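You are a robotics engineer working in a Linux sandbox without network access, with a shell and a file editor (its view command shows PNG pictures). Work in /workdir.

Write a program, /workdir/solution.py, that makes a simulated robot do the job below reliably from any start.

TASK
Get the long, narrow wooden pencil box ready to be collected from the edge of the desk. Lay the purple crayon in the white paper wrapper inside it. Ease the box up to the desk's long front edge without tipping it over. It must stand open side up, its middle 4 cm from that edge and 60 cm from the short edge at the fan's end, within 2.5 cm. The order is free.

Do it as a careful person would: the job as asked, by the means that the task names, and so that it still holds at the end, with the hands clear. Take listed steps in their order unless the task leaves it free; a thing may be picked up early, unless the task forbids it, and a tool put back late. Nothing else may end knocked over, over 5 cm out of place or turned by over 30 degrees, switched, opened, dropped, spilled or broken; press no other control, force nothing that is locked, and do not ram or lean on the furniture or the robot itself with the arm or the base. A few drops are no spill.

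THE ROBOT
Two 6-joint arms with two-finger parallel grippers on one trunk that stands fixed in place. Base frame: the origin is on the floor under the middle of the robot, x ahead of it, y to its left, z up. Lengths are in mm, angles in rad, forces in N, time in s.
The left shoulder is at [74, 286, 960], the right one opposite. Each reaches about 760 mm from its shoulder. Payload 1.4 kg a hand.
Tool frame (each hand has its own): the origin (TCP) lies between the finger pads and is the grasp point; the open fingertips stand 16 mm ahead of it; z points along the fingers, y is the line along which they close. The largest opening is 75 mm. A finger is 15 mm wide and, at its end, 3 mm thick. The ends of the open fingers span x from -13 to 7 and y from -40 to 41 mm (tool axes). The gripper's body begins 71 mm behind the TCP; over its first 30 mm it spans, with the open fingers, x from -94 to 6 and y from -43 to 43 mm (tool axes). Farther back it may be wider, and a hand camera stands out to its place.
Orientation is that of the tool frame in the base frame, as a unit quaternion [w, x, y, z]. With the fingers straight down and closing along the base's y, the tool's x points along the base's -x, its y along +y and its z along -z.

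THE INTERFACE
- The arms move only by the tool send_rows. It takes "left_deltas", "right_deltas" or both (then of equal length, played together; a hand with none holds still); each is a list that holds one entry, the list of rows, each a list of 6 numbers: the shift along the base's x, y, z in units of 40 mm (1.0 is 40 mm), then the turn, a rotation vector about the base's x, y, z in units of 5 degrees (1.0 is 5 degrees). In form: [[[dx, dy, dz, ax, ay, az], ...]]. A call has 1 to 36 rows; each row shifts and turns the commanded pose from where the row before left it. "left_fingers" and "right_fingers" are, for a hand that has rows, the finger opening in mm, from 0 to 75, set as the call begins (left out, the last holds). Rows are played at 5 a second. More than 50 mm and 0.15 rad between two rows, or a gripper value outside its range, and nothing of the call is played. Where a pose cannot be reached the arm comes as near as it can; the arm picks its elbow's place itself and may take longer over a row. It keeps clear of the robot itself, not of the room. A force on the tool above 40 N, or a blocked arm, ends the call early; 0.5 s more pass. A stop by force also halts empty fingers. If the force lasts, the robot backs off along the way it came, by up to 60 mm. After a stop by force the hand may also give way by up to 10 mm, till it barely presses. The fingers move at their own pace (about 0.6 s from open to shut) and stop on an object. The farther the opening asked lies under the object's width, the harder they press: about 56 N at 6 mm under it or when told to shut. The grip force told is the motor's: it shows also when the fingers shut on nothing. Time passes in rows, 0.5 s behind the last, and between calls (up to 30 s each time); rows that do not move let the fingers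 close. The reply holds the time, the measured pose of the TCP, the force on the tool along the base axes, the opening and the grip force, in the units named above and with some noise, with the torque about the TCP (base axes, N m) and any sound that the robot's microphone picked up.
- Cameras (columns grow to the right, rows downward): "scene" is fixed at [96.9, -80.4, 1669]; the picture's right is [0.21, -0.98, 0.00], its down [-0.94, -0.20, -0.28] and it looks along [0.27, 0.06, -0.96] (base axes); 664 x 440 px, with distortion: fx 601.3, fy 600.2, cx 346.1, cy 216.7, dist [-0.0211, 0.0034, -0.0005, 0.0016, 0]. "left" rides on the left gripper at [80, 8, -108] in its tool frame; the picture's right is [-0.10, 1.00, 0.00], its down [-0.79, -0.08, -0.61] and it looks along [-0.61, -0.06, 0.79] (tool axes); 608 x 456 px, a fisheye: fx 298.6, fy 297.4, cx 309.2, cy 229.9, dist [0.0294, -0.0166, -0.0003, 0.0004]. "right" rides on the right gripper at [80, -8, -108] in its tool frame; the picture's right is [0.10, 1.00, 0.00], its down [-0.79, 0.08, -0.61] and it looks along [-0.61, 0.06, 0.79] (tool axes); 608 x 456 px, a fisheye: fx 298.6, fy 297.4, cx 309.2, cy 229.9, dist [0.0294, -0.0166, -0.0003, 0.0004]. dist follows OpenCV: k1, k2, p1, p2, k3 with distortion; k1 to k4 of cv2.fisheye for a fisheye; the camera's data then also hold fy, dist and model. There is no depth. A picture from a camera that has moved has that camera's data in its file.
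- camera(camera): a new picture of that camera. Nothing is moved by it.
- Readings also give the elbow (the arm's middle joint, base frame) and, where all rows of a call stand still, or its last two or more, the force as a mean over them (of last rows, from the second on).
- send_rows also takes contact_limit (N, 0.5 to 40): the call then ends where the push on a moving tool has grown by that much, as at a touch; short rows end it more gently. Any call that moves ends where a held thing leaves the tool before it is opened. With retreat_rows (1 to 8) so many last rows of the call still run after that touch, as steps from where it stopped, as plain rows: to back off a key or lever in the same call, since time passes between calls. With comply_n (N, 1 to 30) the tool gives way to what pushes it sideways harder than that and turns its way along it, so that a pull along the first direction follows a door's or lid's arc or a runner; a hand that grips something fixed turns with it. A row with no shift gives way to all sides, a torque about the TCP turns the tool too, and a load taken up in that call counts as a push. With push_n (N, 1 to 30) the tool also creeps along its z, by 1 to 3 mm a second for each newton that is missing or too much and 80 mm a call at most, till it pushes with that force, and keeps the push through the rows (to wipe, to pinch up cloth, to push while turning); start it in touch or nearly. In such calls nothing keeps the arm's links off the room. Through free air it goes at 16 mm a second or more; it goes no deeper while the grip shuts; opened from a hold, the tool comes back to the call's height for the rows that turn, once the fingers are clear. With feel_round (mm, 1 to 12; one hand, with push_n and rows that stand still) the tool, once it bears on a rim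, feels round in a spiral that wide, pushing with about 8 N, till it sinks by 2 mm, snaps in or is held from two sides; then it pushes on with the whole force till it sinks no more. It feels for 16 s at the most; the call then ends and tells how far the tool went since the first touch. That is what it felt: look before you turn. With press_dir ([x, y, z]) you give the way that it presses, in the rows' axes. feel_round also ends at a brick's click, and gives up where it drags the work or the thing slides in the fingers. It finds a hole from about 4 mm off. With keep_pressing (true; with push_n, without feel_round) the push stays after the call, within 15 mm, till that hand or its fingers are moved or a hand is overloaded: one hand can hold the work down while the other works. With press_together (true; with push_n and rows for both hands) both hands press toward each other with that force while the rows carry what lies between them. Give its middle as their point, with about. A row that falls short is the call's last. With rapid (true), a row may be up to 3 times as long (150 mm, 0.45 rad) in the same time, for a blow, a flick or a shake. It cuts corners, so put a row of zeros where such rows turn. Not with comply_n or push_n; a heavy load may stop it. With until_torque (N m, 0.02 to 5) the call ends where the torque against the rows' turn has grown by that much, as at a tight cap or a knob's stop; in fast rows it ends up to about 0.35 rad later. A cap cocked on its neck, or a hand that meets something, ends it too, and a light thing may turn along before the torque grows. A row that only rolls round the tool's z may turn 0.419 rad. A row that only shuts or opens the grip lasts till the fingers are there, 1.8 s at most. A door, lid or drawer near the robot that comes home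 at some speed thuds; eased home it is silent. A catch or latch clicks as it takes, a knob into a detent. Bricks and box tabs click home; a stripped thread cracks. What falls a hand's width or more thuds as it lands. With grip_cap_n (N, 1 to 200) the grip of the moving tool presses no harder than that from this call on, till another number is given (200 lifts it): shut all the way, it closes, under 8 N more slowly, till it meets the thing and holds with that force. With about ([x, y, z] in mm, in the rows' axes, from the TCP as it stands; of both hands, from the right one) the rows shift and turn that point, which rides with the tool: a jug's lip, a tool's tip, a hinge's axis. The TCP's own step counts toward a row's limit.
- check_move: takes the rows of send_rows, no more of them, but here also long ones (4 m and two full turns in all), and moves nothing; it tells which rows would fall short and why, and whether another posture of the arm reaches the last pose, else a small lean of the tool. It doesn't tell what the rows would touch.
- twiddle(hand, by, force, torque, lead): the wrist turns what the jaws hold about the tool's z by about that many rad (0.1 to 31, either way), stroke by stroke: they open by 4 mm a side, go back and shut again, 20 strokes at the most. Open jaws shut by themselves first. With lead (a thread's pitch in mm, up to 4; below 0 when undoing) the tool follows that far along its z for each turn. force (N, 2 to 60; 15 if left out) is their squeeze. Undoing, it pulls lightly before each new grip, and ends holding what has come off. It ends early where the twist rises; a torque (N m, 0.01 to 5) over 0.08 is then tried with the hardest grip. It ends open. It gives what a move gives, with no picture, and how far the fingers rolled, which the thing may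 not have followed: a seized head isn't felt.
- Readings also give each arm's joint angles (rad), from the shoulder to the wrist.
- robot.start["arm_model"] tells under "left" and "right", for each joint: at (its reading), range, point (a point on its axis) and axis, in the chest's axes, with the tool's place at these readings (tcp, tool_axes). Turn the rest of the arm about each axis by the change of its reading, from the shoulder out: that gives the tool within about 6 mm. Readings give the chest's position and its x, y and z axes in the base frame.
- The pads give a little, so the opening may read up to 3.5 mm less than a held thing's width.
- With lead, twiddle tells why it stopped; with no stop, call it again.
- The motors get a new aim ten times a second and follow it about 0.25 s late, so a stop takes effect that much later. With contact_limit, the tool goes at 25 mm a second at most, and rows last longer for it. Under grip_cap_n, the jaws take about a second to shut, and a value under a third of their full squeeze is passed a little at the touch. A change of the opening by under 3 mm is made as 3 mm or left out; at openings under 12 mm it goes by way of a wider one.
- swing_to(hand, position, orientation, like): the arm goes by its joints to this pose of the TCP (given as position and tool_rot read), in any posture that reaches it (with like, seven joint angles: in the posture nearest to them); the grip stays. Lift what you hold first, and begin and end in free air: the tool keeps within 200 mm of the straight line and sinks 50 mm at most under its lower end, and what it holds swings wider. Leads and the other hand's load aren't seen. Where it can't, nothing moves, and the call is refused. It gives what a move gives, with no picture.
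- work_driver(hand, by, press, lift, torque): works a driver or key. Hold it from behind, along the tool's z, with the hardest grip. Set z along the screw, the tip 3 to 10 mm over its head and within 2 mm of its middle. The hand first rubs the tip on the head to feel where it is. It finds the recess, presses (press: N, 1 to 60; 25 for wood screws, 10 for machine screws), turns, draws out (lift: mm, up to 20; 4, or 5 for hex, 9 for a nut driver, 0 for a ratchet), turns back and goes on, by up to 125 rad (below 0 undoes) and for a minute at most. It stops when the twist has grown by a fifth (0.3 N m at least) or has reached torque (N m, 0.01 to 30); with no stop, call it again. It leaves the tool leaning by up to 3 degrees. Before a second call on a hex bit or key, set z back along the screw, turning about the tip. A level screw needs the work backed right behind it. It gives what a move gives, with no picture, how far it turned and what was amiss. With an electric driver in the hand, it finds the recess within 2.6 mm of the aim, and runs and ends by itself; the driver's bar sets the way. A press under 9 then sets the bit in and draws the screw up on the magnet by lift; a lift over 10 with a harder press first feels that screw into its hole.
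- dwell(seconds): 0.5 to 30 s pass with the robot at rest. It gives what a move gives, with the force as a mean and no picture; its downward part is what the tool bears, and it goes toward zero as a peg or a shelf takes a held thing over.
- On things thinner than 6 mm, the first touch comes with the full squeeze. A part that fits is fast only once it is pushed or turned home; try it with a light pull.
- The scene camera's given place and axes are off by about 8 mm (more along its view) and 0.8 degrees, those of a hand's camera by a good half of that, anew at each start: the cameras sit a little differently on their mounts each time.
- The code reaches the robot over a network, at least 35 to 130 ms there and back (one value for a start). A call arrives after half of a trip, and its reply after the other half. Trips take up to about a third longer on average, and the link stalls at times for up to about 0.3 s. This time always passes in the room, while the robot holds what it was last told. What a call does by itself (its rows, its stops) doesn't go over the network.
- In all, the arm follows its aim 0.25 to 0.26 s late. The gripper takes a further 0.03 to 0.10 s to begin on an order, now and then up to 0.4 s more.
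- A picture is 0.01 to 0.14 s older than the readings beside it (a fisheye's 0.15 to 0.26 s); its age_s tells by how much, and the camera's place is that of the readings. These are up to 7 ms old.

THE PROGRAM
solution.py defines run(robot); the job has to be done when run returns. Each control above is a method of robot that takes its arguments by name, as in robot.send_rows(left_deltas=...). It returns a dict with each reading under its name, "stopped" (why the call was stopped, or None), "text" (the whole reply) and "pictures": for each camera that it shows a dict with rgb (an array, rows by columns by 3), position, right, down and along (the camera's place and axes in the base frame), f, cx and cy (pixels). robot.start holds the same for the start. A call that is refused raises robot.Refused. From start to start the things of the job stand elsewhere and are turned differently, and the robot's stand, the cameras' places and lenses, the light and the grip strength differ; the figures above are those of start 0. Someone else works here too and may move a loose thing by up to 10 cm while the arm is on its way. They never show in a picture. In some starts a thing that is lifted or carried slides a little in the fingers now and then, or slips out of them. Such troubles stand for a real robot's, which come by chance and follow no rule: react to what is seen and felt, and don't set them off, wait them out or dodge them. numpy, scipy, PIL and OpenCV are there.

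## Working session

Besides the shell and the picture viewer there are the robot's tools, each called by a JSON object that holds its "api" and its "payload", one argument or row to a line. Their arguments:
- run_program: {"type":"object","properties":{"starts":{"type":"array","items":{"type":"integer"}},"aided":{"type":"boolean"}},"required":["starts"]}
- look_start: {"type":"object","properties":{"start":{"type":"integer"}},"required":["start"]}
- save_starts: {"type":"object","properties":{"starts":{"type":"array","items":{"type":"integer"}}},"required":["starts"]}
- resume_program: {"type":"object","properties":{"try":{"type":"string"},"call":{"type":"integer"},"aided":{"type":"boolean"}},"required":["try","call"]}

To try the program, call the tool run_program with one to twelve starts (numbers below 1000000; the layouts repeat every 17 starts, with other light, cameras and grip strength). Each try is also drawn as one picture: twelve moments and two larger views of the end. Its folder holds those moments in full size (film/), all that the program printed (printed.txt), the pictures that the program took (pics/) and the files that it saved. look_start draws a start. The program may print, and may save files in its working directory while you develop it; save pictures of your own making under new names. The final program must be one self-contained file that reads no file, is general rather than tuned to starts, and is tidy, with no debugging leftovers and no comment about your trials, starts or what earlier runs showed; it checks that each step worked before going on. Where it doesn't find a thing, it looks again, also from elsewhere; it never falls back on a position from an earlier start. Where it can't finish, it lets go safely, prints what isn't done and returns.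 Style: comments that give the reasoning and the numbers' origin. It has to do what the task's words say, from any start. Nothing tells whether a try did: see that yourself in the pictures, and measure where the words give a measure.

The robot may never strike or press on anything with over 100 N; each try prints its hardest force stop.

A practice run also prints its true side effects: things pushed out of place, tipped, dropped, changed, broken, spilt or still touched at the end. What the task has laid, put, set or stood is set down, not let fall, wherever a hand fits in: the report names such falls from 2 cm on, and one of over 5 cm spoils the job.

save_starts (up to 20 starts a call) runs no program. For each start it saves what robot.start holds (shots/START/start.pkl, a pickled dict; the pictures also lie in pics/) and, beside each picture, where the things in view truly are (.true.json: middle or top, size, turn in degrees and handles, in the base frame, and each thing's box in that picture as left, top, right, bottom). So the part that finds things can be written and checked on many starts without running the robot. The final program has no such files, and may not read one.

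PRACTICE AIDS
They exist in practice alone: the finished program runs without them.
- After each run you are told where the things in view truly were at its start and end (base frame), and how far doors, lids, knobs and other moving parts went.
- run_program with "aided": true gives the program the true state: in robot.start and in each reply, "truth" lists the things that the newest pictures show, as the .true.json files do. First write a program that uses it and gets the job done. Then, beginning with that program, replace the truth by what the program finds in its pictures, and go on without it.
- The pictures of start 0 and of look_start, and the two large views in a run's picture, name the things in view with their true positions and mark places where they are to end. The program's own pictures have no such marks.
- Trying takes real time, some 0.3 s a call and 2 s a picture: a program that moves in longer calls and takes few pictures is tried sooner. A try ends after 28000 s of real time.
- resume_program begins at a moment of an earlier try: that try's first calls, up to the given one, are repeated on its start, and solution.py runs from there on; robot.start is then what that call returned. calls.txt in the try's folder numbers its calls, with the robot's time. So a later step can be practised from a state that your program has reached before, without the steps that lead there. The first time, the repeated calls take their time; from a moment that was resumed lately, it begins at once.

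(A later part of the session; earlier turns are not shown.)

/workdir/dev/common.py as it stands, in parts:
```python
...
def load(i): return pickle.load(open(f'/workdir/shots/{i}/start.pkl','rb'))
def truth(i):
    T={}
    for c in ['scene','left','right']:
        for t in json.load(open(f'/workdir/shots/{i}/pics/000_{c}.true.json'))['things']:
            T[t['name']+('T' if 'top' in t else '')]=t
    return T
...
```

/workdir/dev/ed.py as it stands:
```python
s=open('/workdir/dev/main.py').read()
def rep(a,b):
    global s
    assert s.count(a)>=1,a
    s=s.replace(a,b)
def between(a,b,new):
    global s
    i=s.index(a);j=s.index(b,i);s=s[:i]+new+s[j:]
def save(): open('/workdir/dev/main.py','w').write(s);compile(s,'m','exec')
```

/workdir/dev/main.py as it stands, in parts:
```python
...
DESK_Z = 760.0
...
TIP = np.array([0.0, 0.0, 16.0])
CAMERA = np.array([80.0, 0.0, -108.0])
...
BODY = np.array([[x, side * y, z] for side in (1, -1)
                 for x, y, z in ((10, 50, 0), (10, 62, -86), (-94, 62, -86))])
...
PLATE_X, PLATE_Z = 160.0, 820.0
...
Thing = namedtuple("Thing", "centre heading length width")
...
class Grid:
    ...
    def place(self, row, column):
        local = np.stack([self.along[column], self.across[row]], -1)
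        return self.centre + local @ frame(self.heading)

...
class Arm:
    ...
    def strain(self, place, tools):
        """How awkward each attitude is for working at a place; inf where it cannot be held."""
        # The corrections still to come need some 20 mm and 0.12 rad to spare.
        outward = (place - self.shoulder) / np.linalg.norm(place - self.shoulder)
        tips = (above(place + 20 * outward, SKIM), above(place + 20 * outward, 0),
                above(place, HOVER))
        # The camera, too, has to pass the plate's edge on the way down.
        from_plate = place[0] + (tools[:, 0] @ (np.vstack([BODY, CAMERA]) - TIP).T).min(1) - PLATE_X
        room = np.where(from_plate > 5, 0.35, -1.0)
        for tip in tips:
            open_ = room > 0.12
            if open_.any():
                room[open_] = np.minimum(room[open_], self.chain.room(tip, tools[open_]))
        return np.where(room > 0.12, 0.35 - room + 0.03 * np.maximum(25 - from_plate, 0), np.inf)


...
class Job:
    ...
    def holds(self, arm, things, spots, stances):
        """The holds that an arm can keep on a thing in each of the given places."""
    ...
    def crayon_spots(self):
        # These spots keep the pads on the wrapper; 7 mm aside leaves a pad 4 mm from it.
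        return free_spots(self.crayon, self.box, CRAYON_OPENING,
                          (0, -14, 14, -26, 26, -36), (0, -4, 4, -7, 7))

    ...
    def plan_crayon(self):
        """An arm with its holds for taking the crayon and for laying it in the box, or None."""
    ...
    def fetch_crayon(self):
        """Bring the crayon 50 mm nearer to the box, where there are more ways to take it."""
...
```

```bash
cd /workdir && rm dev/force.py; cat runs/026_start2/probe.txt
```

```text
op75 hd0 p-20 r0: robot 174c  mine 198 (tips 169 body 140 cam 198)
op75 hd0 p-10 r0: robot 174c  mine 222 (tips 172 body 157 cam 222)
op75 hd0 p0 r0: robot 174c  mine 245 (tips 175 body 175 cam 245)
op75 hd0 p10 r0: robot 186c  mine 265 (tips 178 body 193 cam 265)
op75 hd0 p25 r0: robot 278c  mine 290 (tips 181 body 217 cam 290)
op75 hd0 p10 r-20: robot 270c  mine 265 (tips 178 body 193 cam 265)
op75 hd0 p-10 r-20: robot 174c  mine 222 (tips 172 body 157 cam 222)
op75 hd-30 p-20 r0: robot 194c  mine 193 (tips 193 body 174 cam 193)
op75 hd-30 p-10 r0: robot 194c  mine 215 (tips 196 body 189 cam 215)
op75 hd-30 p0 r0: robot 202c  mine 234 (tips 199 body 205 cam 234)
op75 hd-30 p10 r0: robot 214c  mine 252 (tips 201 body 220 cam 252)
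op75 hd-30 p25 r0: robot 278c  mine 273 (tips 204 body 241 cam 273)
op75 hd-30 p10 r-20: robot 230c  mine 233 (tips 197 body 201 cam 233)
op75 hd-30 p-10 r-20: robot 190c  mine 192 (tips 192 body 170 cam 191)
op75 hd-55 p-20 r0: robot 206c  mine 208 (tips 208 body 201 cam 184)
op75 hd-55 p-10 r0: robot 214c  mine 211 (tips 210 body 211 cam 198)
op75 hd-55 p0 r0: robot 222c  mine 222 (tips 212 body 222 cam 211)
op75 hd-55 p10 r0: robot 230c  mine 232 (tips 213 body 232 cam 223)
op75 hd-55 p25 r0: robot 250c  mine 246 (tips 215 body 246 cam 237)
op75 hd-55 p10 r-20: robot 206c  mine 207 (tips 207 body 201 cam 192)
op75 hd-55 p-10 r-20: robot 202c  mine 203 (tips 203 body 180 cam 160)
op75 hd-90 p-20 r0: robot 230c  mine 227 (tips 215 body 227 cam 165)
op75 hd-90 p-10 r0: robot 230c  mine 227 (tips 215 body 227 cam 165)
op75 hd-90 p0 r0: robot 226c  mine 227 (tips 215 body 227 cam 165)
op75 hd-90 p10 r0: robot 226c  mine 227 (tips 215 body 227 cam 165)
op75 hd-90 p25 r0: robot 230c  mine 227 (tips 215 body 227 cam 165)
op75 hd-90 p10 r-20: robot 202c  mine 207 (tips 207 body 189 cam 128)
op75 hd-90 p-10 r-20: robot 206c  mine 206 (tips 206 body 194 cam 118)
op30 hd0 p-20 r0: robot 174c  mine 198 (tips 169 body 140 cam 198)
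op30 hd0 p-10 r0: robot 174c  mine 222 (tips 172 body 157 cam 222)
op30 hd0 p0 r0: robot 174c  mine 245 (tips 175 body 175 cam 245)
op30 hd0 p10 r0: robot 190c  mine 265 (tips 178 body 193 cam 265)
op30 hd0 p25 r0: robot 278c  mine 290 (tips 181 body 217 cam 290)
op30 hd0 p10 r-20: robot 270c  mine 265 (tips 178 body 193 cam 265)
op30 hd0 p-10 r-20: robot 174c  mine 222 (tips 172 body 157 cam 222)
op30 hd-30 p-20 r0: robot 182c  mine 193 (tips 193 body 174 cam 193)
op30 hd-30 p-10 r0: robot 182c  mine 215 (tips 196 body 189 cam 215)
op30 hd-30 p0 r0: robot 190c  mine 234 (tips 199 body 205 cam 234)
op30 hd-30 p10 r0: robot 202c  mine 252 (tips 201 body 220 cam 252)
op30 hd-30 p25 r0: robot 278c  mine 273 (tips 204 body 241 cam 273)
op30 hd-30 p10 r-20: robot 230c  mine 233 (tips 197 body 201 cam 233)
op30 hd-30 p-10 r-20: robot 182c  mine 192 (tips 192 body 170 cam 191)
op30 hd-55 p-20 r0: robot 190c  mine 208 (tips 208 body 201 cam 184)
op30 hd-55 p-10 r0: robot 194c  mine 211 (tips 210 body 211 cam 198)
op30 hd-55 p0 r0: robot 202c  mine 222 (tips 212 body 222 cam 211)
op30 hd-55 p10 r0: robot 210c  mine 232 (tips 213 body 232 cam 223)
op30 hd-55 p25 r0: robot 254c  mine 246 (tips 215 body 246 cam 237)
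op30 hd-55 p10 r-20: robot 186c  mine 207 (tips 207 body 201 cam 192)
op30 hd-55 p-10 r-20: robot 182c  mine 203 (tips 203 body 180 cam 160)
op30 hd-90 p-20 r0: robot 210c  mine 227 (tips 215 body 227 cam 165)
op30 hd-90 p-10 r0: robot 206c  mine 227 (tips 215 body 227 cam 165)
op30 hd-90 p0 r0: robot 206c  mine 227 (tips 215 body 227 cam 165)
op30 hd-90 p10 r0: robot 206c  mine 227 (tips 215 body 227 cam 165)
op30 hd-90 p25 r0: robot 206c  mine 227 (tips 215 body 227 cam 165)
op30 hd-90 p10 r-20: robot 182c  mine 207 (tips 207 body 189 cam 128)
op30 hd-90 p-10 r-20: robot 186c  mine 206 (tips 206 body 194 cam 118)
```

```bash
cd /workdir/dev && cp main.py main_v26.py && python - <<'E'
from ed import *
rep('''        # The camera, too, has to pass the plate's edge on the way down.
        from_plate = place[0] + (tools[:, 0] @ (np.vstack([BODY, CAMERA]) - TIP).T).min(1) - PLATE_X
''','''        # The camera, too, has to pass the plate's edge, unless it stays 60 mm above it.
        body, camera = tools[:, 0] @ (BODY - TIP).T, tools @ (CAMERA - TIP)
        camera = np.where(DESK_Z + camera[:, 2] > PLATE_Z + 60, 0, camera[:, 0])
        from_plate = place[0] + np.minimum(body.min(1), camera) - PLATE_X
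''')
save()
E
cat > t35.py <<'E'
from common import *
from multiprocessing import Pool
class R:
    def __init__(s,i): s.start=load(i)
    def check_move(s,**k): return {}
def job(a):
    f,i=a;g={};exec(open(f).read(),g);Job=g['Job'];Thing=g['Thing']
    Job.crayon_holds=lambda self,arm:self.holds(arm,[self.crayon],self.crayon_spots(),g['SKEWED'])
    Job.take_crayon=lambda *a:1/0
    T=truth(i);c=T['crayon'];b=T['pencil box'];o=''
    for a in np.radians(np.arange(90,271,20)):
      for r in (65,95):
        j=Job(R(i));j.box=Thing(np.array(b['centre'][:2]),np.radians(b['yaw']),200,60)
        j.crayon=Thing(np.array(c['centre'][:2])+r*g['unit'](a),np.radians(c['yaw']),92,8)
        if j.crayon.centre[0]>270 or g['gaps'](g['outline'](j.crayon),j.box).min()<0: o+='   .';continue
        if not j.crayon_spots(): o+='   r';continue
        p=j.plan_crayon()
        if p: o+=' %3.0f'%np.degrees(p[1].stance[1]);continue
        try: j.fetch_crayon()
        except ZeroDivisionError: o+='   F'
        except g['Setback']: o+='   X'
    return '%2d %s %4d'%(i,np.array(c['centre'][:2]).astype(int),c['yaw'])+o
S=[i for i in range(17) if 'crayon' in truth(i) and truth(i)['crayon']['centre'][0]<340]
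print('\n'.join(Pool(2).map(job,[(f,i) for i in S for f in('main_v26.py','main.py')],1)))
E
time python t35.py
```

```text
 0 [310  42] -161   .   .   .   .  10  10  10  10  10  10  10  10  10  20  10  10   .   .   .   .
 0 [310  42] -161   .   .   .   .  10  10  10   0   0   0   0   0  10   0  10   0   .   .   .   .
 3 [281 124]    1   .   .  10  10   0  20  20  40  20  30  20  30  20  30   0 -10  10  10   .   .
 3 [281 124]    1   .   .  10  10   0   0   0   0   0   0   0   0   0   0   0   0  10   0   .   .
 4 [279 259]    4   .   .  10   0   0 -10   0 -10 -10 -10 -10 -10   0 -10   0 -10  10 -10   .   .
 4 [279 259]    4   .   .  10   0   0   0   0   0   0   0   0   0   0   0   0   0  10   0   .   .
 5 [192 182]  125  10  10   F   X   X   X   X   X   X   X   X   X   X   X   X   X  40   X  10  10
 5 [192 182]  125   0   0   F   X   X   X   X   X   X   X   X   X   X   X   X   X -20   X   0   0
 6 [318 194]   76   .   .   .   .   .  10  10  10  10  10  10  10  10  10   .  10   .   .   .   .
 6 [318 194]   76   .   .   .   .   .  10  10  10  10  10  10  10  10  10   .  10   .   .   .   .
 7 [312 194]   90   .   .   .   .   .  10  10  10  10  10  10  10  10  10   .  10   .   .   .   .
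 7 [312 194]   90   .   .   .   .   .  10  10  10  10  10  10  10  10  10   .  10   .   .   .   .
 8 [314 226]  160   .   .   .   .   .  10  10  10  10  10  10  10  10  20   .  10   .   .   .   .
 8 [314 226]  160   .   .   .   .   .  10  10  10  10  10  10   0  10   0   .  10   .   .   .   .
11 [313  71] -103   .   .   .   .   .  10  10  10  10  10  10  10  10  10   .  10   .   .   .   .
11 [313  71] -103   .   .   .   .   .  10  10  10  10  10  10  10  10  10   .  10   .   .   .   .
12 [277 319]  172   .   .  10  10   0   0   0   0   0   0   0   0   0   0   0   0  10  10   .   .
12 [277 319]  172   .   .  10   0   0   0   0   0   0   0   0   0   0   0   0   0  10   0   .   .
16 [303  39]  -74   .   .   .   .  10  10  10  10  10  10  10  10  10  10  10  10   .   .   .   .
16 [303  39]  -74   .   .   .   .  10  10  10  10  10  10  10  10  10  10  10  10   .   .   .   .
real	1m10.625s
user	2m17.215s
sys	0m0.331s
```

```bash
cd /workdir/dev && cp main_v26.py main.py && python - <<'E'
from ed import *
rep('''        # The camera, too, has to pass the plate's edge on the way down.
''','''        # The camera, too, stays beyond the plate's edge, or it would not see past it.
''')
save()
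E
sed -n '/^class Job/,$p' main.py | sed -n '/# ---- planning/,$p'; awk 'length>100' main.py; python -m pyflakes main.py 2>&1 | head
```

```text
    # ---- planning

    def holds(self, arm, things, spots, stances):
        """The holds that an arm can keep on a thing in each of the given places."""
        holds = []
        for price, offset in spots:
            cost = price + leaning(stances)
            for thing in things:
                cost += arm.strain(spot_on(thing, offset), stance_tools(thing, stances))
            # A thing that is still where it was tried calls for another spot, then another stance.
            tools = stance_tools(things[0], stances)
            for place, axes in self.tried:
                distance = np.linalg.norm(spot_on(things[0], offset) - place)
                alike = angle_between(tools, axes) < 0.1
                cost += 0.2 * (distance < 12) + 0.25 * (distance < 45) * alike
            holds += [Hold(cost[i], offset, stances[i]) for i in np.flatnonzero(cost < np.inf)]
        return holds

    def crayon_spots(self):
        # These spots keep the pads on the wrapper; 7 mm aside leaves a pad 4 mm from it.
        return free_spots(self.crayon, self.box, CRAYON_OPENING,
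                          (0, -14, 14, -26, 26, -36), (0, -4, 4, -7, 7))

    def crayon_holds(self, arm):
        """Holds on the crayon, the dearer the less bare wood there is under the fingers."""
        grid = Grid(self.crayon.centre, self.crayon.heading, 80, 80, 1)
        image = blur(self.chart.flatten(grid, DESK_Z)[0], 3)
        # Over so small a patch the wood varies by less than 0.08 in hue and 0.45 in brightness.
        image -= np.median(image, (0, 1))
        covered = (np.abs(image @ YELLOW) > 0.08) | (np.abs(image @ GREEN) > 0.45)
        # Above its tip a finger widens, in the direction that the camera faces.
        under = np.array([[along, aside] for along in range(-12, 34, 5)
                          for aside in (-26, -17, 17, 26)])
        for hold in self.holds(arm, [self.crayon], self.crayon_spots(), SKEWED):
            columns, rows = (80 + hold.offset + under @ frame(hold.stance[0])).astype(int).T
            yield hold._replace(cost=hold.cost + 1.5 * covered[rows, columns].mean())

    def plan_crayon(self):
        """An arm with its holds for taking the crayon and for laying it in the box, or None."""
        plans, berths = [], [(0, np.array([along, 0])) for along in (-24, 0, 24)]
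        for arm in self.arms:
            lays = self.holds(arm, [self.box], berths, STANCES)
            for take in self.crayon_holds(arm):
                options = []
                # The crayon stays level only if the pitch is the same for both.
                for lay in (lay for lay in lays if lay.stance[1] == take.stance[1]):
                    held, laid = (hold.offset[0] * np.sign(np.cos(hold.stance[0]))
                                  for hold in (take, lay))
                    # The box has 50 mm to spare at either end; 20 of them are kept for errors.
                    # Short of the box's middle, the camera still sees the end behind the fingers.
                    if abs(held - laid) <= 30:
                        options.append((take.cost + lay.cost + 0.006 * laid, arm, take, lay))
                plans += sorted(options, key=lambda plan: plan[0])[:2]
        for _, arm, take, lay in sorted(plans, key=lambda plan: plan[0])[:40]:
            stops = ((self.crayon, take, HOVER), (self.crayon, take, 0), (self.crayon, take, SKIM),
                     (self.box, lay, SKIM), (self.box, lay, 0), (self.box, lay, HOVER))
            if arm.can_follow([pose_over(*stop) for stop in stops]):
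                self.tried.append((spot_on(self.crayon, take.offset), pose_over(*stops[0])[1]))
                return arm, take, lay
        return None

    def plan_shift(self, thing, target, spots, stances):
        """An arm and its hold on a thing that serve from where it is to the target."""
        plans = [(arm, hold) for arm in self.arms
                 for hold in self.holds(arm, [thing, target], spots, stances)]
        for arm, hold in sorted(plans, key=lambda plan: plan[1].cost)[:40]:
            stops = ((thing, hold, HOVER), (thing, hold, 0),
                     (target, hold, 0), (target, hold, HOVER))
            if arm.can_follow([pose_over(*stop) for stop in stops]):
                self.tried.append((spot_on(thing, hold.offset), pose_over(*stops[0])[1]))
                return arm, hold
        raise DeadEnd("no arm reaches both a thing and the place for it")

    # ---- handling

    def line_up(self, arm, find, thing, hold, within):
        """Steer the fingertips over a spot of a thing by sight; gives the thing as last seen."""
        # The fingers have room for over twice the miss that is aimed for.
        for leniency in np.linspace(1, 2, 6):
            arm.creep(*pose_over(thing, hold, SKIM), 30, within)
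            view = arm.look(self.chart, self.box)
            # With a load the hand follows a thing that was moved; empty, it starts afresh.
            stray = 130 if arm.holding else 25
            seen = find(view, thing.centre, stray + 10)
            if not seen or np.linalg.norm(seen.centre - thing.centre) > stray:
                raise Setback("a thing is no longer where it was")
            thing = follow(thing, seen)
            (tip, axes), (aim, aimed_axes) = arm.pose(), pose_over(thing, hold, SKIM)
            along, aside = frame(thing.heading) @ (tip - aim)[:2]
            # Only the miss across the thing is critical.
            misses = abs(aside) / within, abs(along) / 6, angle_between(axes, aimed_axes) / 0.06
            if max(misses) < leniency and abs(tip[2] - aim[2]) < 8:
                return thing
        raise Setback("the hand does not come to rest over the thing")

    def take_crayon(self, arm, take):
        """Grip the crayon and lift it; gives the hand's pose."""
        arm.move(*pose_over(self.crayon, take, HOVER), within=25)
        seen = find_crayon(arm.look(self.chart, self.box), self.crayon.centre, 45)
        if not seen:
            self.mirages.append(self.crayon.centre)
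            raise Setback("the crayon is not where it was seen")
        # Askew, the fingers' 20 mm of breadth take up some of the opening.
        arm.set_fingers(CRAYON_OPENING + 20 * abs(wrap(take.stance[0], np.pi)))
        crayon = self.line_up(arm, find_crayon, follow(self.crayon, seen), take, 3.0)

        place, axes = pose_over(crayon, take, SKIM)
        # A leaning hand rests on a corner, with the middle of its tips up to 11 mm high.
        if arm.touch_down(place, axes, 0) > 14:
            raise Setback("the fingers came down on something beside the crayon")
        # Closing lifts the lower finger of a leaning hand, so the desk is felt for once more.
        # The cap makes the fingers close slowly, lest they flick the crayon away.
        arm.set_fingers(2 * CRAYON_WIDTH, grip_cap_n=CRAYON_GRIP)
        arm.press_down()
        arm.grip(CRAYON_WIDTH, CRAYON_GRIP)
        arm.creep(place, axes)
        return place, axes

    def fetch_crayon(self):
        """Bring the crayon 50 mm nearer to the box, where there are more ways to take it."""
        way = self.box.centre - self.crayon.centre
        target = self.crayon._replace(centre=self.crayon.centre + 50 * way / np.linalg.norm(way))
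        if gaps(outline(target), self.box).min() < CRAYON_OPENING:
            raise DeadEnd("no arm reaches both the crayon and the box")
        arm, take = self.plan_shift(self.crayon, target, self.crayon_spots(), SKEWED)
        self.take_crayon(arm, take)
        arm.creep(*pose_over(target, take, SKIM), 40, 6)
        arm.let_go()

    def lay_crayon(self, arm, take, lay):
        place, axes = self.take_crayon(arm, take)
        try:
            # Halfway, the height is checked again, since the arm's error changes as it goes.
            berth, laying_axes = pose_over(self.box, lay, SKIM)
            arm.creep((place + berth) / 2, laying_axes, 40, 6)
            arm.look(self.chart, self.box)
            box = self.line_up(arm, self.see_box, self.box, lay, 4.0)
            if arm.touch_down(*pose_over(box, lay, 0), BOX_WALL) > BOX_HEIGHT - 8:
                raise Setback("the crayon came down on the box's rim")
        except Setback:
            if arm.holding:
                # The place it came from is known to be free.
                arm.creep(above(arm.pose()[0], SKIM), arm.pose()[1])
                arm.creep(place, axes, 40, 6)
            raise
        arm.holding = False
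        arm.let_go()

    def slide_box(self, target, crayon=None):
        """Hold the box by its long sides and slide it over the desk, past a crayon if given."""
        target = follow(self.box, target)
        spots = free_spots(self.box, crayon, WIDE, (0, -35, 35, -70, 70), (0,))
        # A hand rolled any farther would tilt the box as it grips.
        stances = STANCES[np.abs(STANCES[:, 2]) < np.radians(15)]
        arm, hold = self.plan_shift(self.box, target, spots, stances)
        arm.move(*pose_over(self.box, hold, HOVER), within=25)
        seen = self.see_box(arm.look(self.chart, self.box), self.box.centre, 45)
        if not seen:
            raise Setback("the box is not where it was seen")
        box = self.line_up(arm, self.see_box, follow(self.box, seen), hold, 2.5)

        # 10 mm up, the tips clear cloth and paper and still hold most of the wall.
        arm.creep(*pose_over(box, hold, 10))
        if arm.height() > 18:
            raise Setback("the fingers came down on something beside the box")
        arm.grip(BOX_WIDTH, BOX_GRIP)
        # The scene camera judges the result, so a small gap between the two views is carried over.
        if np.linalg.norm(box.centre - self.box.centre) < 20:
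            target = target._replace(centre=target.centre + box.centre - self.box.centre)
        arm.creep(*pose_over(target, hold, arm.height()), 20, 2.5)
        arm.let_go()

    def make_room(self):
        """Slide the box off a crayon that lies too close to it, but not past its goal line."""
        self.shifts_left -= 1
        if self.shifts_left < 0:
            raise DeadEnd("the fingers find no room round the crayon")
        ahead = unit(self.inward)
        moves = [self.box._replace(centre=self.box.centre + 30 * unit(self.inward + angle))
                 for angle in np.arange(8) * np.pi / 4]
        moves = [box for box in moves if (box.centre - self.goal) @ ahead > -CLOSE_ENOUGH]
        self.slide_box(max(moves, key=lambda box: gaps(outline(self.crayon), box).mean()),
                       self.crayon)

    def undone(self):
        """What the last look at the desk leaves to be done."""
        left = []
        if not (self.box and self.crayon and lies_in(self.crayon, self.box)):
            left.append("the crayon is not in the box")
        if not self.box or self.goal is None or (
                np.linalg.norm(self.box.centre - self.goal) > CLOSE_ENOUGH):
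            left.append("the box is not at its place by the edge")
        return left

    def next_step(self):
        # The crayon goes first: it may lie in the box's way, and the box is safer inland.
        if self.goal is None:
            self.find_goal()
        elif lies_in(self.crayon, self.box):
            self.slide_box(self.box._replace(centre=self.goal, heading=self.inward + np.pi / 2))
        elif not self.crayon_spots():
            self.make_room()
        elif plan := self.plan_crayon():
            self.lay_crayon(*plan)
        else:
            self.fetch_crayon()


def run(robot):
    job, dead_ends = Job(robot), 0
    # Three steps do the job; the rest are for setbacks.  Each is judged by the next look.
    for steps_left in range(15, -1, -1):
        try:
            job.take_stock()
            if not job.undone() or not steps_left:
                break
            job.next_step()
        except (Setback, robot.Refused) as setback:
            print("Setback:", setback)
            dead_ends += isinstance(setback, DeadEnd)
            if dead_ends == 4:
                break
    try:
        job.clear_hands()
    except (Setback, robot.Refused) as setback:
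        print("While clearing the hands:", setback)
    undone = job.undone()
    print("Not done: " + "; ".join(undone) + "." if undone else
          "Done: the crayon lies in the box, and the box stands at its place by the edge.")
python3.13: No module named pyflakes
```

```bash
cd /workdir && cp dev/main.py solution.py && wc -l solution.py && python -c "import ast;ast.parse(open('solution.py').read())" && grep -n "open(\|truth\|import " solution.py
```

```text
1200 solution.py
9:import copy
10:from collections import namedtuple
12:import cv2
13:import numpy as np
14:from scipy.ndimage import map_coordinates
15:from scipy.spatial.transform import Rotation
634:        """Drop the correction from reading to truth, which holds only near where it was seen."""
```

```bash
cd /workdir && sed -n 1,420p solution.py
```

```text
"""Lay the purple crayon in the pencil box and ease the box to the desk's front edge.

The arms' readings are off by millimetres and degrees, so all places are measured in one frame,
that of the fixed scene camera.  Its picture of the desk is the "chart".  Each picture from a
hand is matched to the wood grain in the chart, which tells where that hand truly is.

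Lengths are in mm, angles in rad, forces in N.
"""
import copy
from collections import namedtuple

import cv2
import numpy as np
from scipy.ndimage import map_coordinates
from scipy.spatial.transform import Rotation

# The task's measures: the box's middle from the front edge and from the short edge.
FROM_FRONT, FROM_END = 40.0, 600.0
# The task allows 25 mm.  The edges are measured to about 10 mm, so the box gets 8 of the rest.
CLOSE_ENOUGH = 8.0

# Sizes of the furniture and of the two things.
DESK_Z = 760.0
BOX_LENGTH, BOX_WIDTH, BOX_HEIGHT, BOX_WALL = 200.0, 60.0, 30.0, 4.0
CRAYON_LENGTH, CRAYON_WIDTH = 92.0, 8.0

# The hand, from the robot's description (tool axes).
TIP = np.array([0.0, 0.0, 16.0])
CAMERA = np.array([80.0, 0.0, -108.0])
# Corners of the open gripper with its linkage, which the robot keeps clear of its own body.
BODY = np.array([[x, side * y, z] for side in (1, -1)
                 for x, y, z in ((10, 50, 0), (10, 62, -86), (-94, 62, -86))])
# The edge of the plate that the arms stand on; it juts out over the desk.
PLATE_X, PLATE_Z = 160.0, 820.0
# All of the desk that the arms can reach lies within this circle (middle, radius).
REACH = (np.array([370.0, 50.0]), 400)
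WIDE = 75.0
STILL = [0] * 6
# A finger's outline as its own camera sees it; y counts outward from the pad.
FINGER = np.array([[-45, 0.9, -30.4], [-5.4, 0.1, 16], [6.3, 0.2, 16], [6.6, 2.7, 16],
                   [6.4, 7.6, -11], [6.4, 24.3, -51], [9, 23.1, -62.7]])

# Heights of the fingertips above the desk.
HOVER = 95.0  # the whole crayon shows past the fingers, and tall things pass below them
SKIM = 43.0   # over the box's rim, yet a crayon that slips out falls less than 5 cm
CRAYON_OPENING = 30.0
# Light grips are plenty for a few grams of wax and a thin-walled box.
CRAYON_GRIP, BOX_GRIP = 20.0, 15.0
BUMP = 10.0   # more than the joints' friction shows as force on the way down
TOUCH = 2.0   # a press is reckoned without that friction, so it can be this light

# Weights on log (red, green, blue): yellower than the reddish desk means a thing lies there.
YELLOW = np.float32([-0.6, 1, -0.4])
GREEN, BLUE = np.float32([[0, 1, 0], [0, 0, 1]])
RED, WARM, PURPLE = np.float32([[1, -1, 0], [1, 0, -1], [0, -1, 1]])

Thing = namedtuple("Thing", "centre heading length width")
# A way to hold a thing: the spot in the thing's own axes and the hand's stance over it.
Hold = namedtuple("Hold", "cost offset stance")
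# What one view of the desk's corner tells, and the arm's correction as it was taken.
Survey = namedtuple("Survey", "goal inward shift")


class Setback(Exception):
    """A step did not work; the job goes on from a new look at the desk."""


class DeadEnd(Setback):
    """A setback that will hardly be different next time."""


# ---------------------------------------------------------------- geometry

def rot(vector):
    return Rotation.from_rotvec(vector).as_matrix()


def unit(angle):
    return np.array([np.cos(angle), np.sin(angle)])


def frame(angle):
    """Rows: the direction of this angle and the one to its left."""
    return np.array([unit(angle), unit(angle + np.pi / 2)])


def wrap(angle, period=2 * np.pi):
    return (angle + period / 2) % period - period / 2


def above(place, height):
    return np.array([place[0], place[1], DESK_Z + height])


def attitude(heading, pitch=0.0, roll=0.0):
    """Tool axes with the fingers down and the camera facing along heading.

    Pitch swings the fingertips forward, roll swings them to the left.
    """
    angles = np.stack(np.broadcast_arrays(heading, roll, -np.asarray(pitch)), -1)
    return Rotation.from_euler("ZXY", angles).as_matrix() @ np.diag([-1.0, 1, -1])


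def angles_of(axes):
    heading, roll, dip = Rotation.from_matrix(axes @ np.diag([-1.0, 1, -1])).as_euler("ZXY")
    return np.array([heading, -dip, roll])


def angle_between(axes, other):
    return Rotation.from_matrix(axes @ other.T).magnitude()


def outline(thing):
    """Points along both long sides of a thing."""
    steps = [[a * thing.length, b * thing.width] for a in np.linspace(-0.5, 0.5, 7)
             for b in (-0.5, 0.5)]
    return thing.centre + np.array(steps) @ frame(thing.heading)


def gaps(points, thing):
    """How far each point lies outside the thing's footprint; below 0 within it."""
    local = np.abs((points - thing.centre) @ frame(thing.heading).T)
    return (local - [thing.length / 2, thing.width / 2]).max(-1)


def lies_in(crayon, box):
    # Against the wall it is 4 mm within the footprint from inside, 8 mm beyond it from outside.
    return gaps(outline(crayon), box).max() < 2


# ---------------------------------------------------------------- pictures

def blur(image, sigma):
    return cv2.GaussianBlur(image, (0, 0), sigma)


class Grid:
    """A level raster whose columns run along a heading and whose rows run to its left."""

    def __init__(self, centre, heading, half_length, half_width, step):
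        self.centre, self.heading, self.step = np.array(centre[:2], float), heading, step
        self.along = step * np.arange(-round(half_length / step), round(half_length / step) + 1)
        self.across = step * np.arange(-round(half_width / step), round(half_width / step) + 1)

    def place(self, row, column):
        local = np.stack([self.along[column], self.across[row]], -1)
        return self.centre + local @ frame(self.heading)

    def points(self, z):
        places = self.place(*np.indices((len(self.across), len(self.along))))
        return np.dstack([places, np.full(places.shape[:2], z)])


class View:
    """A picture with its camera's pose."""

    def __init__(self, picture):
        self.lens = picture
        self.rgb = picture["rgb"].astype(np.float32)
        self.free = np.ones(self.rgb.shape[:2], np.float32)
        self.position = np.array(picture["position"], float)
        axes = np.array([picture[name] for name in ("right", "down", "along")]).T
        self.axes = Rotation.from_matrix(axes).as_matrix()

    @property
    def height(self):
        return self.position[2] - DESK_Z

    def moved(self, shift, turn=np.eye(3)):
        other = copy.copy(self)
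        other.position, other.axes = self.position + shift, turn @ self.axes
        return other

    def project(self, points):
        """Pixels of these points by OpenCV's lens models; far outside where the lens ends."""
        x, y, z = np.moveaxis((points - self.position) @ self.axes, -1, 0)
        k = self.lens["dist"]
        if self.lens["model"] == "fisheye":
            r = np.hypot(x, y) + 1e-9
            t = np.arctan2(r, z)
            s = t * np.polyval([k[3], k[2], k[1], k[0], 1], t * t) / r
            a, b, seen = x * s, y * s, t < np.radians(59.5)  # the image circle's rim
        else:
            x, y = x / np.maximum(z, 1), y / np.maximum(z, 1)
            r2 = x * x + y * y
            s = np.polyval([k[4], k[1], k[0], 1], r2)
            a = x * s + 2 * k[2] * x * y + k[3] * (r2 + 2 * x * x)
            b = y * s + 2 * k[3] * x * y + k[2] * (r2 + 2 * y * y)
            seen = r2 < 1.5
        pixels = np.stack([self.lens["cx"] + self.lens["f"] * a,
                           self.lens["cy"] + self.lens["fy"] * b], -1)
        return np.where(seen[..., None], pixels, -1000.0)

    def flatten(self, grid, z):
        """The plane at z seen from straight above, and where it is in view.

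        The colours are logarithms, so their differences ignore brightness and colour cast.
        """
        points, drop = grid.points(z), self.position[2] - z
        pixels = self.project(points).astype(np.float32)
        cell = grid.step * self.lens["f"] / drop
        rgb = cv2.remap(blur(self.rgb, 0.3 * max(cell, 1)), pixels, None, cv2.INTER_LINEAR)
        free = cv2.remap(self.free, pixels, None, cv2.INTER_LINEAR) > 0.99
        # A line of sight has to pass the plate's edge, with 8 mm for the errors of the pose.
        passing = points[..., 0] + (self.position[0] - points[..., 0]) * (PLATE_Z - z) / drop
        return np.log(rgb + 10), free & (passing > PLATE_X + 8)

    def layers(self, grid, near):
        """Two masks of the flattened desk: its bare wood, and what lies on it."""
        sample, free = self.flatten(Grid(near, 0, 200, 200, 5), DESK_Z)
        hues = (sample @ YELLOW)[free & (sample[..., 0] > sample[..., 2] + 0.15)]
        wood = np.percentile(hues, 25) if hues.size else np.inf
        image, free = self.flatten(grid, DESK_Z)
        # The grain's own hue varies by less than 0.1; the 8 mm border takes in shadows.
        covered = free & (blur(image @ YELLOW, 4 / grid.step) > wood + 0.11)
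        border = np.ones((2 * int(8 / grid.step) + 1,) * 2, np.uint8)
        covered = cv2.dilate(covered.astype(np.uint8), border) > 0
        return free & ~covered, free & covered


def detail(image, mask, fine=0.8, coarse=4):
    """The texture between two scales (in cells) at even contrast; 0 outside the mask."""
    weight = mask.astype(np.float32)[..., None]

    def mean(sigma):
        return blur(image * weight, sigma) / (blur(weight, sigma)[..., None] + 1e-4)

    texture = (mean(fine) - mean(coarse)) * weight
    return texture / np.sqrt(blur((texture ** 2).mean(2), 2 * coarse) + 1e-4)[..., None]


# ---------------------------------------------------------------- where a hand truly is

def finger_outline(opening, side):
    return FINGER * [1, side, 1] + [0, side * opening / 2, 0]


def mount_error(view, tcp, axes, opening):
    """How the camera sits off its stated place (tool axes), and how clearly that shows.

    The fingers' outline is shifted until the wood outside it is brighter or redder all along.
    """
    logs = blur(np.log(view.rgb + 20), 1.0)
    cues = (logs[..., 0] / 0.5, (logs[..., 0] - logs[..., 2]) / 0.35)
    points, normals = [], []
    for side in (1, -1):
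        corners = tcp + finger_outline(opening, side)[:6] @ axes.T
        corners[0] = (corners[0] + corners[1]) / 2
        edges = np.diff(corners, axis=0)
        on_edges = corners[:-1] + np.linspace(0.1, 0.9, 6)[:, None, None] * edges
        tangent = view.project(on_edges + 0.01 * edges) - view.project(on_edges)
        tangent /= np.linalg.norm(tangent, axis=-1, keepdims=True)
        points.append(on_edges.reshape(-1, 3))
        normals.append((side * tangent[..., ::-1] * [1, -1]).reshape(-1, 2))
    points, normals = np.vstack(points), np.vstack(normals)

    error = np.zeros(3)
    # The mounts are off by up to about 10 mm; a coarse raster first, then a fine one.
    for reach, step, gap in ((14, 1.4, 2.5), (2.7, 0.3, 1.2)):
        span = np.arange(-reach, reach + step / 2, step)
        trials = error + np.stack(np.meshgrid(span, span, span), -1).reshape(-1, 3)
        pixels = view.project(points - trials[:, None] @ axes.T)
        outer, inner = ((pixels + s * gap * normals).T[::-1] for s in (1, -1))
        steps = [map_coordinates(cue, outer, order=1) - map_coordinates(cue, inner, order=1)
                 for cue in cues]
        contrast = np.tanh(np.max(steps, 0)).mean(0)
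        error = trials[contrast.argmax()]
    return error, contrast.max()


def mask_hand(view, tcp, axes, opening):
    """Strike the fingers and the gripper's body out of a hand's picture."""
    hidden = np.zeros(view.free.shape, np.uint8)
    for side in (1, -1):
        root = [[-40, side * (opening / 2 + 24), -66], [-60, side * opening / 2, -60]]
        corners = tcp + np.vstack([finger_outline(opening, side), root]) @ axes.T
        cv2.fillPoly(hidden, [view.project(corners).round().astype(np.int32)], 1)
    # The body fills the middle half of the picture below the fingers' roots.
    width = hidden.shape[1]
    hidden[int(view.project(tcp + axes @ [9, 0, -62])[1]):, width // 4:-width // 4] = 1
    view.free = 1 - cv2.dilate(hidden, np.ones((9, 9), np.uint8)).astype(np.float32)


def match_patches(view, chart, box, step, reach):
    """Points of the chart, each with a table of how well its patch fits the view around it."""
    half, margin = 12, int(reach / step)
    # Beyond this range one pixel covers more than 5 mm of the desk.
    radius = min(np.sqrt(5 * view.height * view.lens["f"]), 750)
    grid = Grid(view.position, 0, radius + reach, radius + reach, step)
    wood, covered = chart.layers(grid, box.centre)
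    seen_wood, seen_covered = view.layers(grid, box.centre)
    from_box = gaps(grid.points(0)[..., :2], box)
    # Each layer is matched at its own height; cloth and paper lie about 4 mm above the wood.
    layers = [(0, wood & (from_box > 15), seen_wood)]
    if view.height > 280:
        # A far view shows too little of the grain to fix the place along it.
        layers.append((4, covered & (from_box > 25), seen_covered))
    centres = range(half + margin, len(grid.along) - half - margin, half)
    points, tables = [], []
    for height, known_mask, seen_mask in layers:
        known = detail(chart.flatten(grid, DESK_Z + height)[0], known_mask)
        seen = detail(view.flatten(grid, DESK_Z + height)[0], seen_mask)
        pairs = ((seen, known), ((seen ** 2).sum(2), known_mask.astype(np.float32)),
                 (seen_mask.astype(np.float32), (known ** 2).sum(2)))
        for row, column in ((r, c) for r in centres for c in centres):
            patch, window = (np.s_[row - n:row + n + 1, column - n:column + n + 1]
                             for n in (half, half + margin))
            point = above(grid.place(row, column), height)
            share = min(seen_mask[patch].mean(), known_mask[patch].mean())
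            if share < 0.25 or np.linalg.norm(point - view.position) > radius:
                continue
            # Correlation over the cells that both have, lest it favour more overlap.
            both, first, second = (cv2.matchTemplate(a[window], b[patch], cv2.TM_CCORR)
                                   for a, b in pairs)
            fit = both / np.sqrt(np.maximum(first * second, (0.15 * known[patch].size) ** 2))
            fit = cv2.resize(fit, None, fx=3, fy=3, interpolation=cv2.INTER_CUBIC)
            points.append(point)
            tables.append(share * np.maximum(fit, 0) ** 2)
    return np.array(points), np.array(tables)


def register(view, chart, box, doubt):
    """Correct a hand camera's pose so that its view of the desk agrees with the chart.

    doubt scales the expected error, at 1 some 14 mm and 3 degrees on each axis.  Also gives the
    patches' mean fit.  Grain repeats itself, so a whole cloud of poses is bred towards the best.
    """
    spread = doubt * np.repeat([14, 0.055], 3)
    drift, rng = np.zeros(6), np.random.default_rng(0)
    for step, reach, width, crowd in ((5, 120 * doubt, 1.3, 1500), (3, 36, 0.4, 400),
                                      (2, 24, 0.3, 400)):
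        points, tables = match_patches(view, chart, box, step, reach)
        if len(points) < 6:
            continue
        middle = (tables.shape[1] - 1) / 2

        def fits(changes):
            # Where a camera changed like this sees each point, as drawn by the unchanged one.
            rays = (points - view.position - changes[:, None, :3]) @ rot(changes[:, 3:])
            drop = (points - view.position)[:, 2:]
            drawn = view.position + rays * drop / np.minimum(rays[..., 2:], -1)
            cells = (drawn - points) * 3 / step + middle
            which = np.broadcast_to(np.arange(len(points)), cells.shape[:2])
            return map_coordinates(tables, [which, cells[..., 1], cells[..., 0]], order=1).sum(1)

        cloud = rng.normal(size=(10 * crowd, 6)) * spread * width
        for generation in range(30):
            cost = 0.5 * (((cloud + drift) / spread) ** 2).sum(1) - fits(cloud)
            best = cloud[np.argsort(cost)[:crowd // 8]]
            a, b, c = best[rng.integers(len(best), size=(3, crowd))]
            noise = rng.normal(size=(crowd, 6)) * spread * width * 0.2 * 0.8 ** generation
            cloud = np.vstack([best, a + 0.6 * (b - c) + noise])
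        agreement = fits(best[:1])[0] / len(points)
        view = view.moved(best[0, :3], rot(best[0, 3:]))
        drift += best[0]
    return view, agreement if len(points) >= 6 else 0.0


# ---------------------------------------------------------------- finding the things

class Strips:
    """Mean colours of a rectangle at a given offset from every cell; nan where it is hidden."""

    def __init__(self, image, free, step):
        weight = free.astype(np.float32)
        self.data, self.step = np.dstack([image * weight[..., None], weight]), step
        self.means = {}

    def __call__(self, colour, along, across, length, width):
        key = (*colour, length, width)
        if key not in self.means:
            size = [2 * int(side / self.step / 2) + 1 for side in (length, width)]
            sums = cv2.blur(self.data, size, borderType=cv2.BORDER_CONSTANT)
            share = np.where(sums[..., 3] > 0.3, sums[..., 3], np.float32("nan"))
            self.means[key] = sums[..., :3] @ colour / share
        offset = np.float32([[1, 0, -along / self.step], [0, 1, -across / self.step]])
        return cv2.warpAffine(self.means[key], offset, self.data.shape[1::-1], borderValue=np.nan)


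def ridge(before, rim, after):
    # The rim faces the light and is about a quarter brighter than the walls and the desk.
    return np.nan_to_num(np.tanh((rim - (before + after) / 2) / 0.25), nan=0.1)


def box_ends(strips, scale=1.0):
    end = scale * (BOX_LENGTH - BOX_WALL) / 2
    return np.array([ridge(*(strips(GREEN, s * end + d, 0, 3, 44) for d in (-4.5, 0, 4.5)))
                     for s in (1, -1)])


def box_cues(strips):
    """Up to 1 each: a bright rim on six pieces of side, on both ends, and a yellowish inside."""
    side = (BOX_WIDTH - BOX_WALL) / 2
    sides = [ridge(*(strips(GREEN, x, s * side + d, 60, 3) for d in (-4.5, 0, 4.5)))
             for s in (1, -1) for x in (-64, 0, 64)]
    inside = np.fmin(strips(YELLOW, -48, 0, 90, 44), strips(YELLOW, 48, 0, 90, 44))
    around = ((0, 55, 200, 14), (0, -55, 200, 14), (125, 0, 14, 50), (-125, 0, 14, 50))
    yellower = np.nan_to_num([np.tanh((inside - strips(YELLOW, *s)) / 0.12) for s in around])
    return sides, box_ends(strips), yellower


def box_score(strips):
    """For close views, in which the fingers hide much of the box."""
    return sum(np.mean(cue, 0) for cue in box_cues(strips)) / 3


def whole_box_score(strips):
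    """For far views.  All of the rim has to show: the note pad and the slate mimic parts of it."""
    sides, ends, yellower = box_cues(strips)
    rim = np.exp(np.log(np.vstack([sides, ends]).clip(0.03)).mean(0))
    return 0.85 * rim + 0.15 * yellower.mean(0)


def crayon_score(strips):
    """Up to 1 where 72 mm of white wrapper lie between a purple point and a purple butt.

    The cues are multiplied, since the box's rim or the desk's pale edge each show one of them.
    """
    def flanks(colour, x, length):
        return np.fmax(strips(colour, x, 8.5, length, 4), strips(colour, x, -8.5, length, 4))
```

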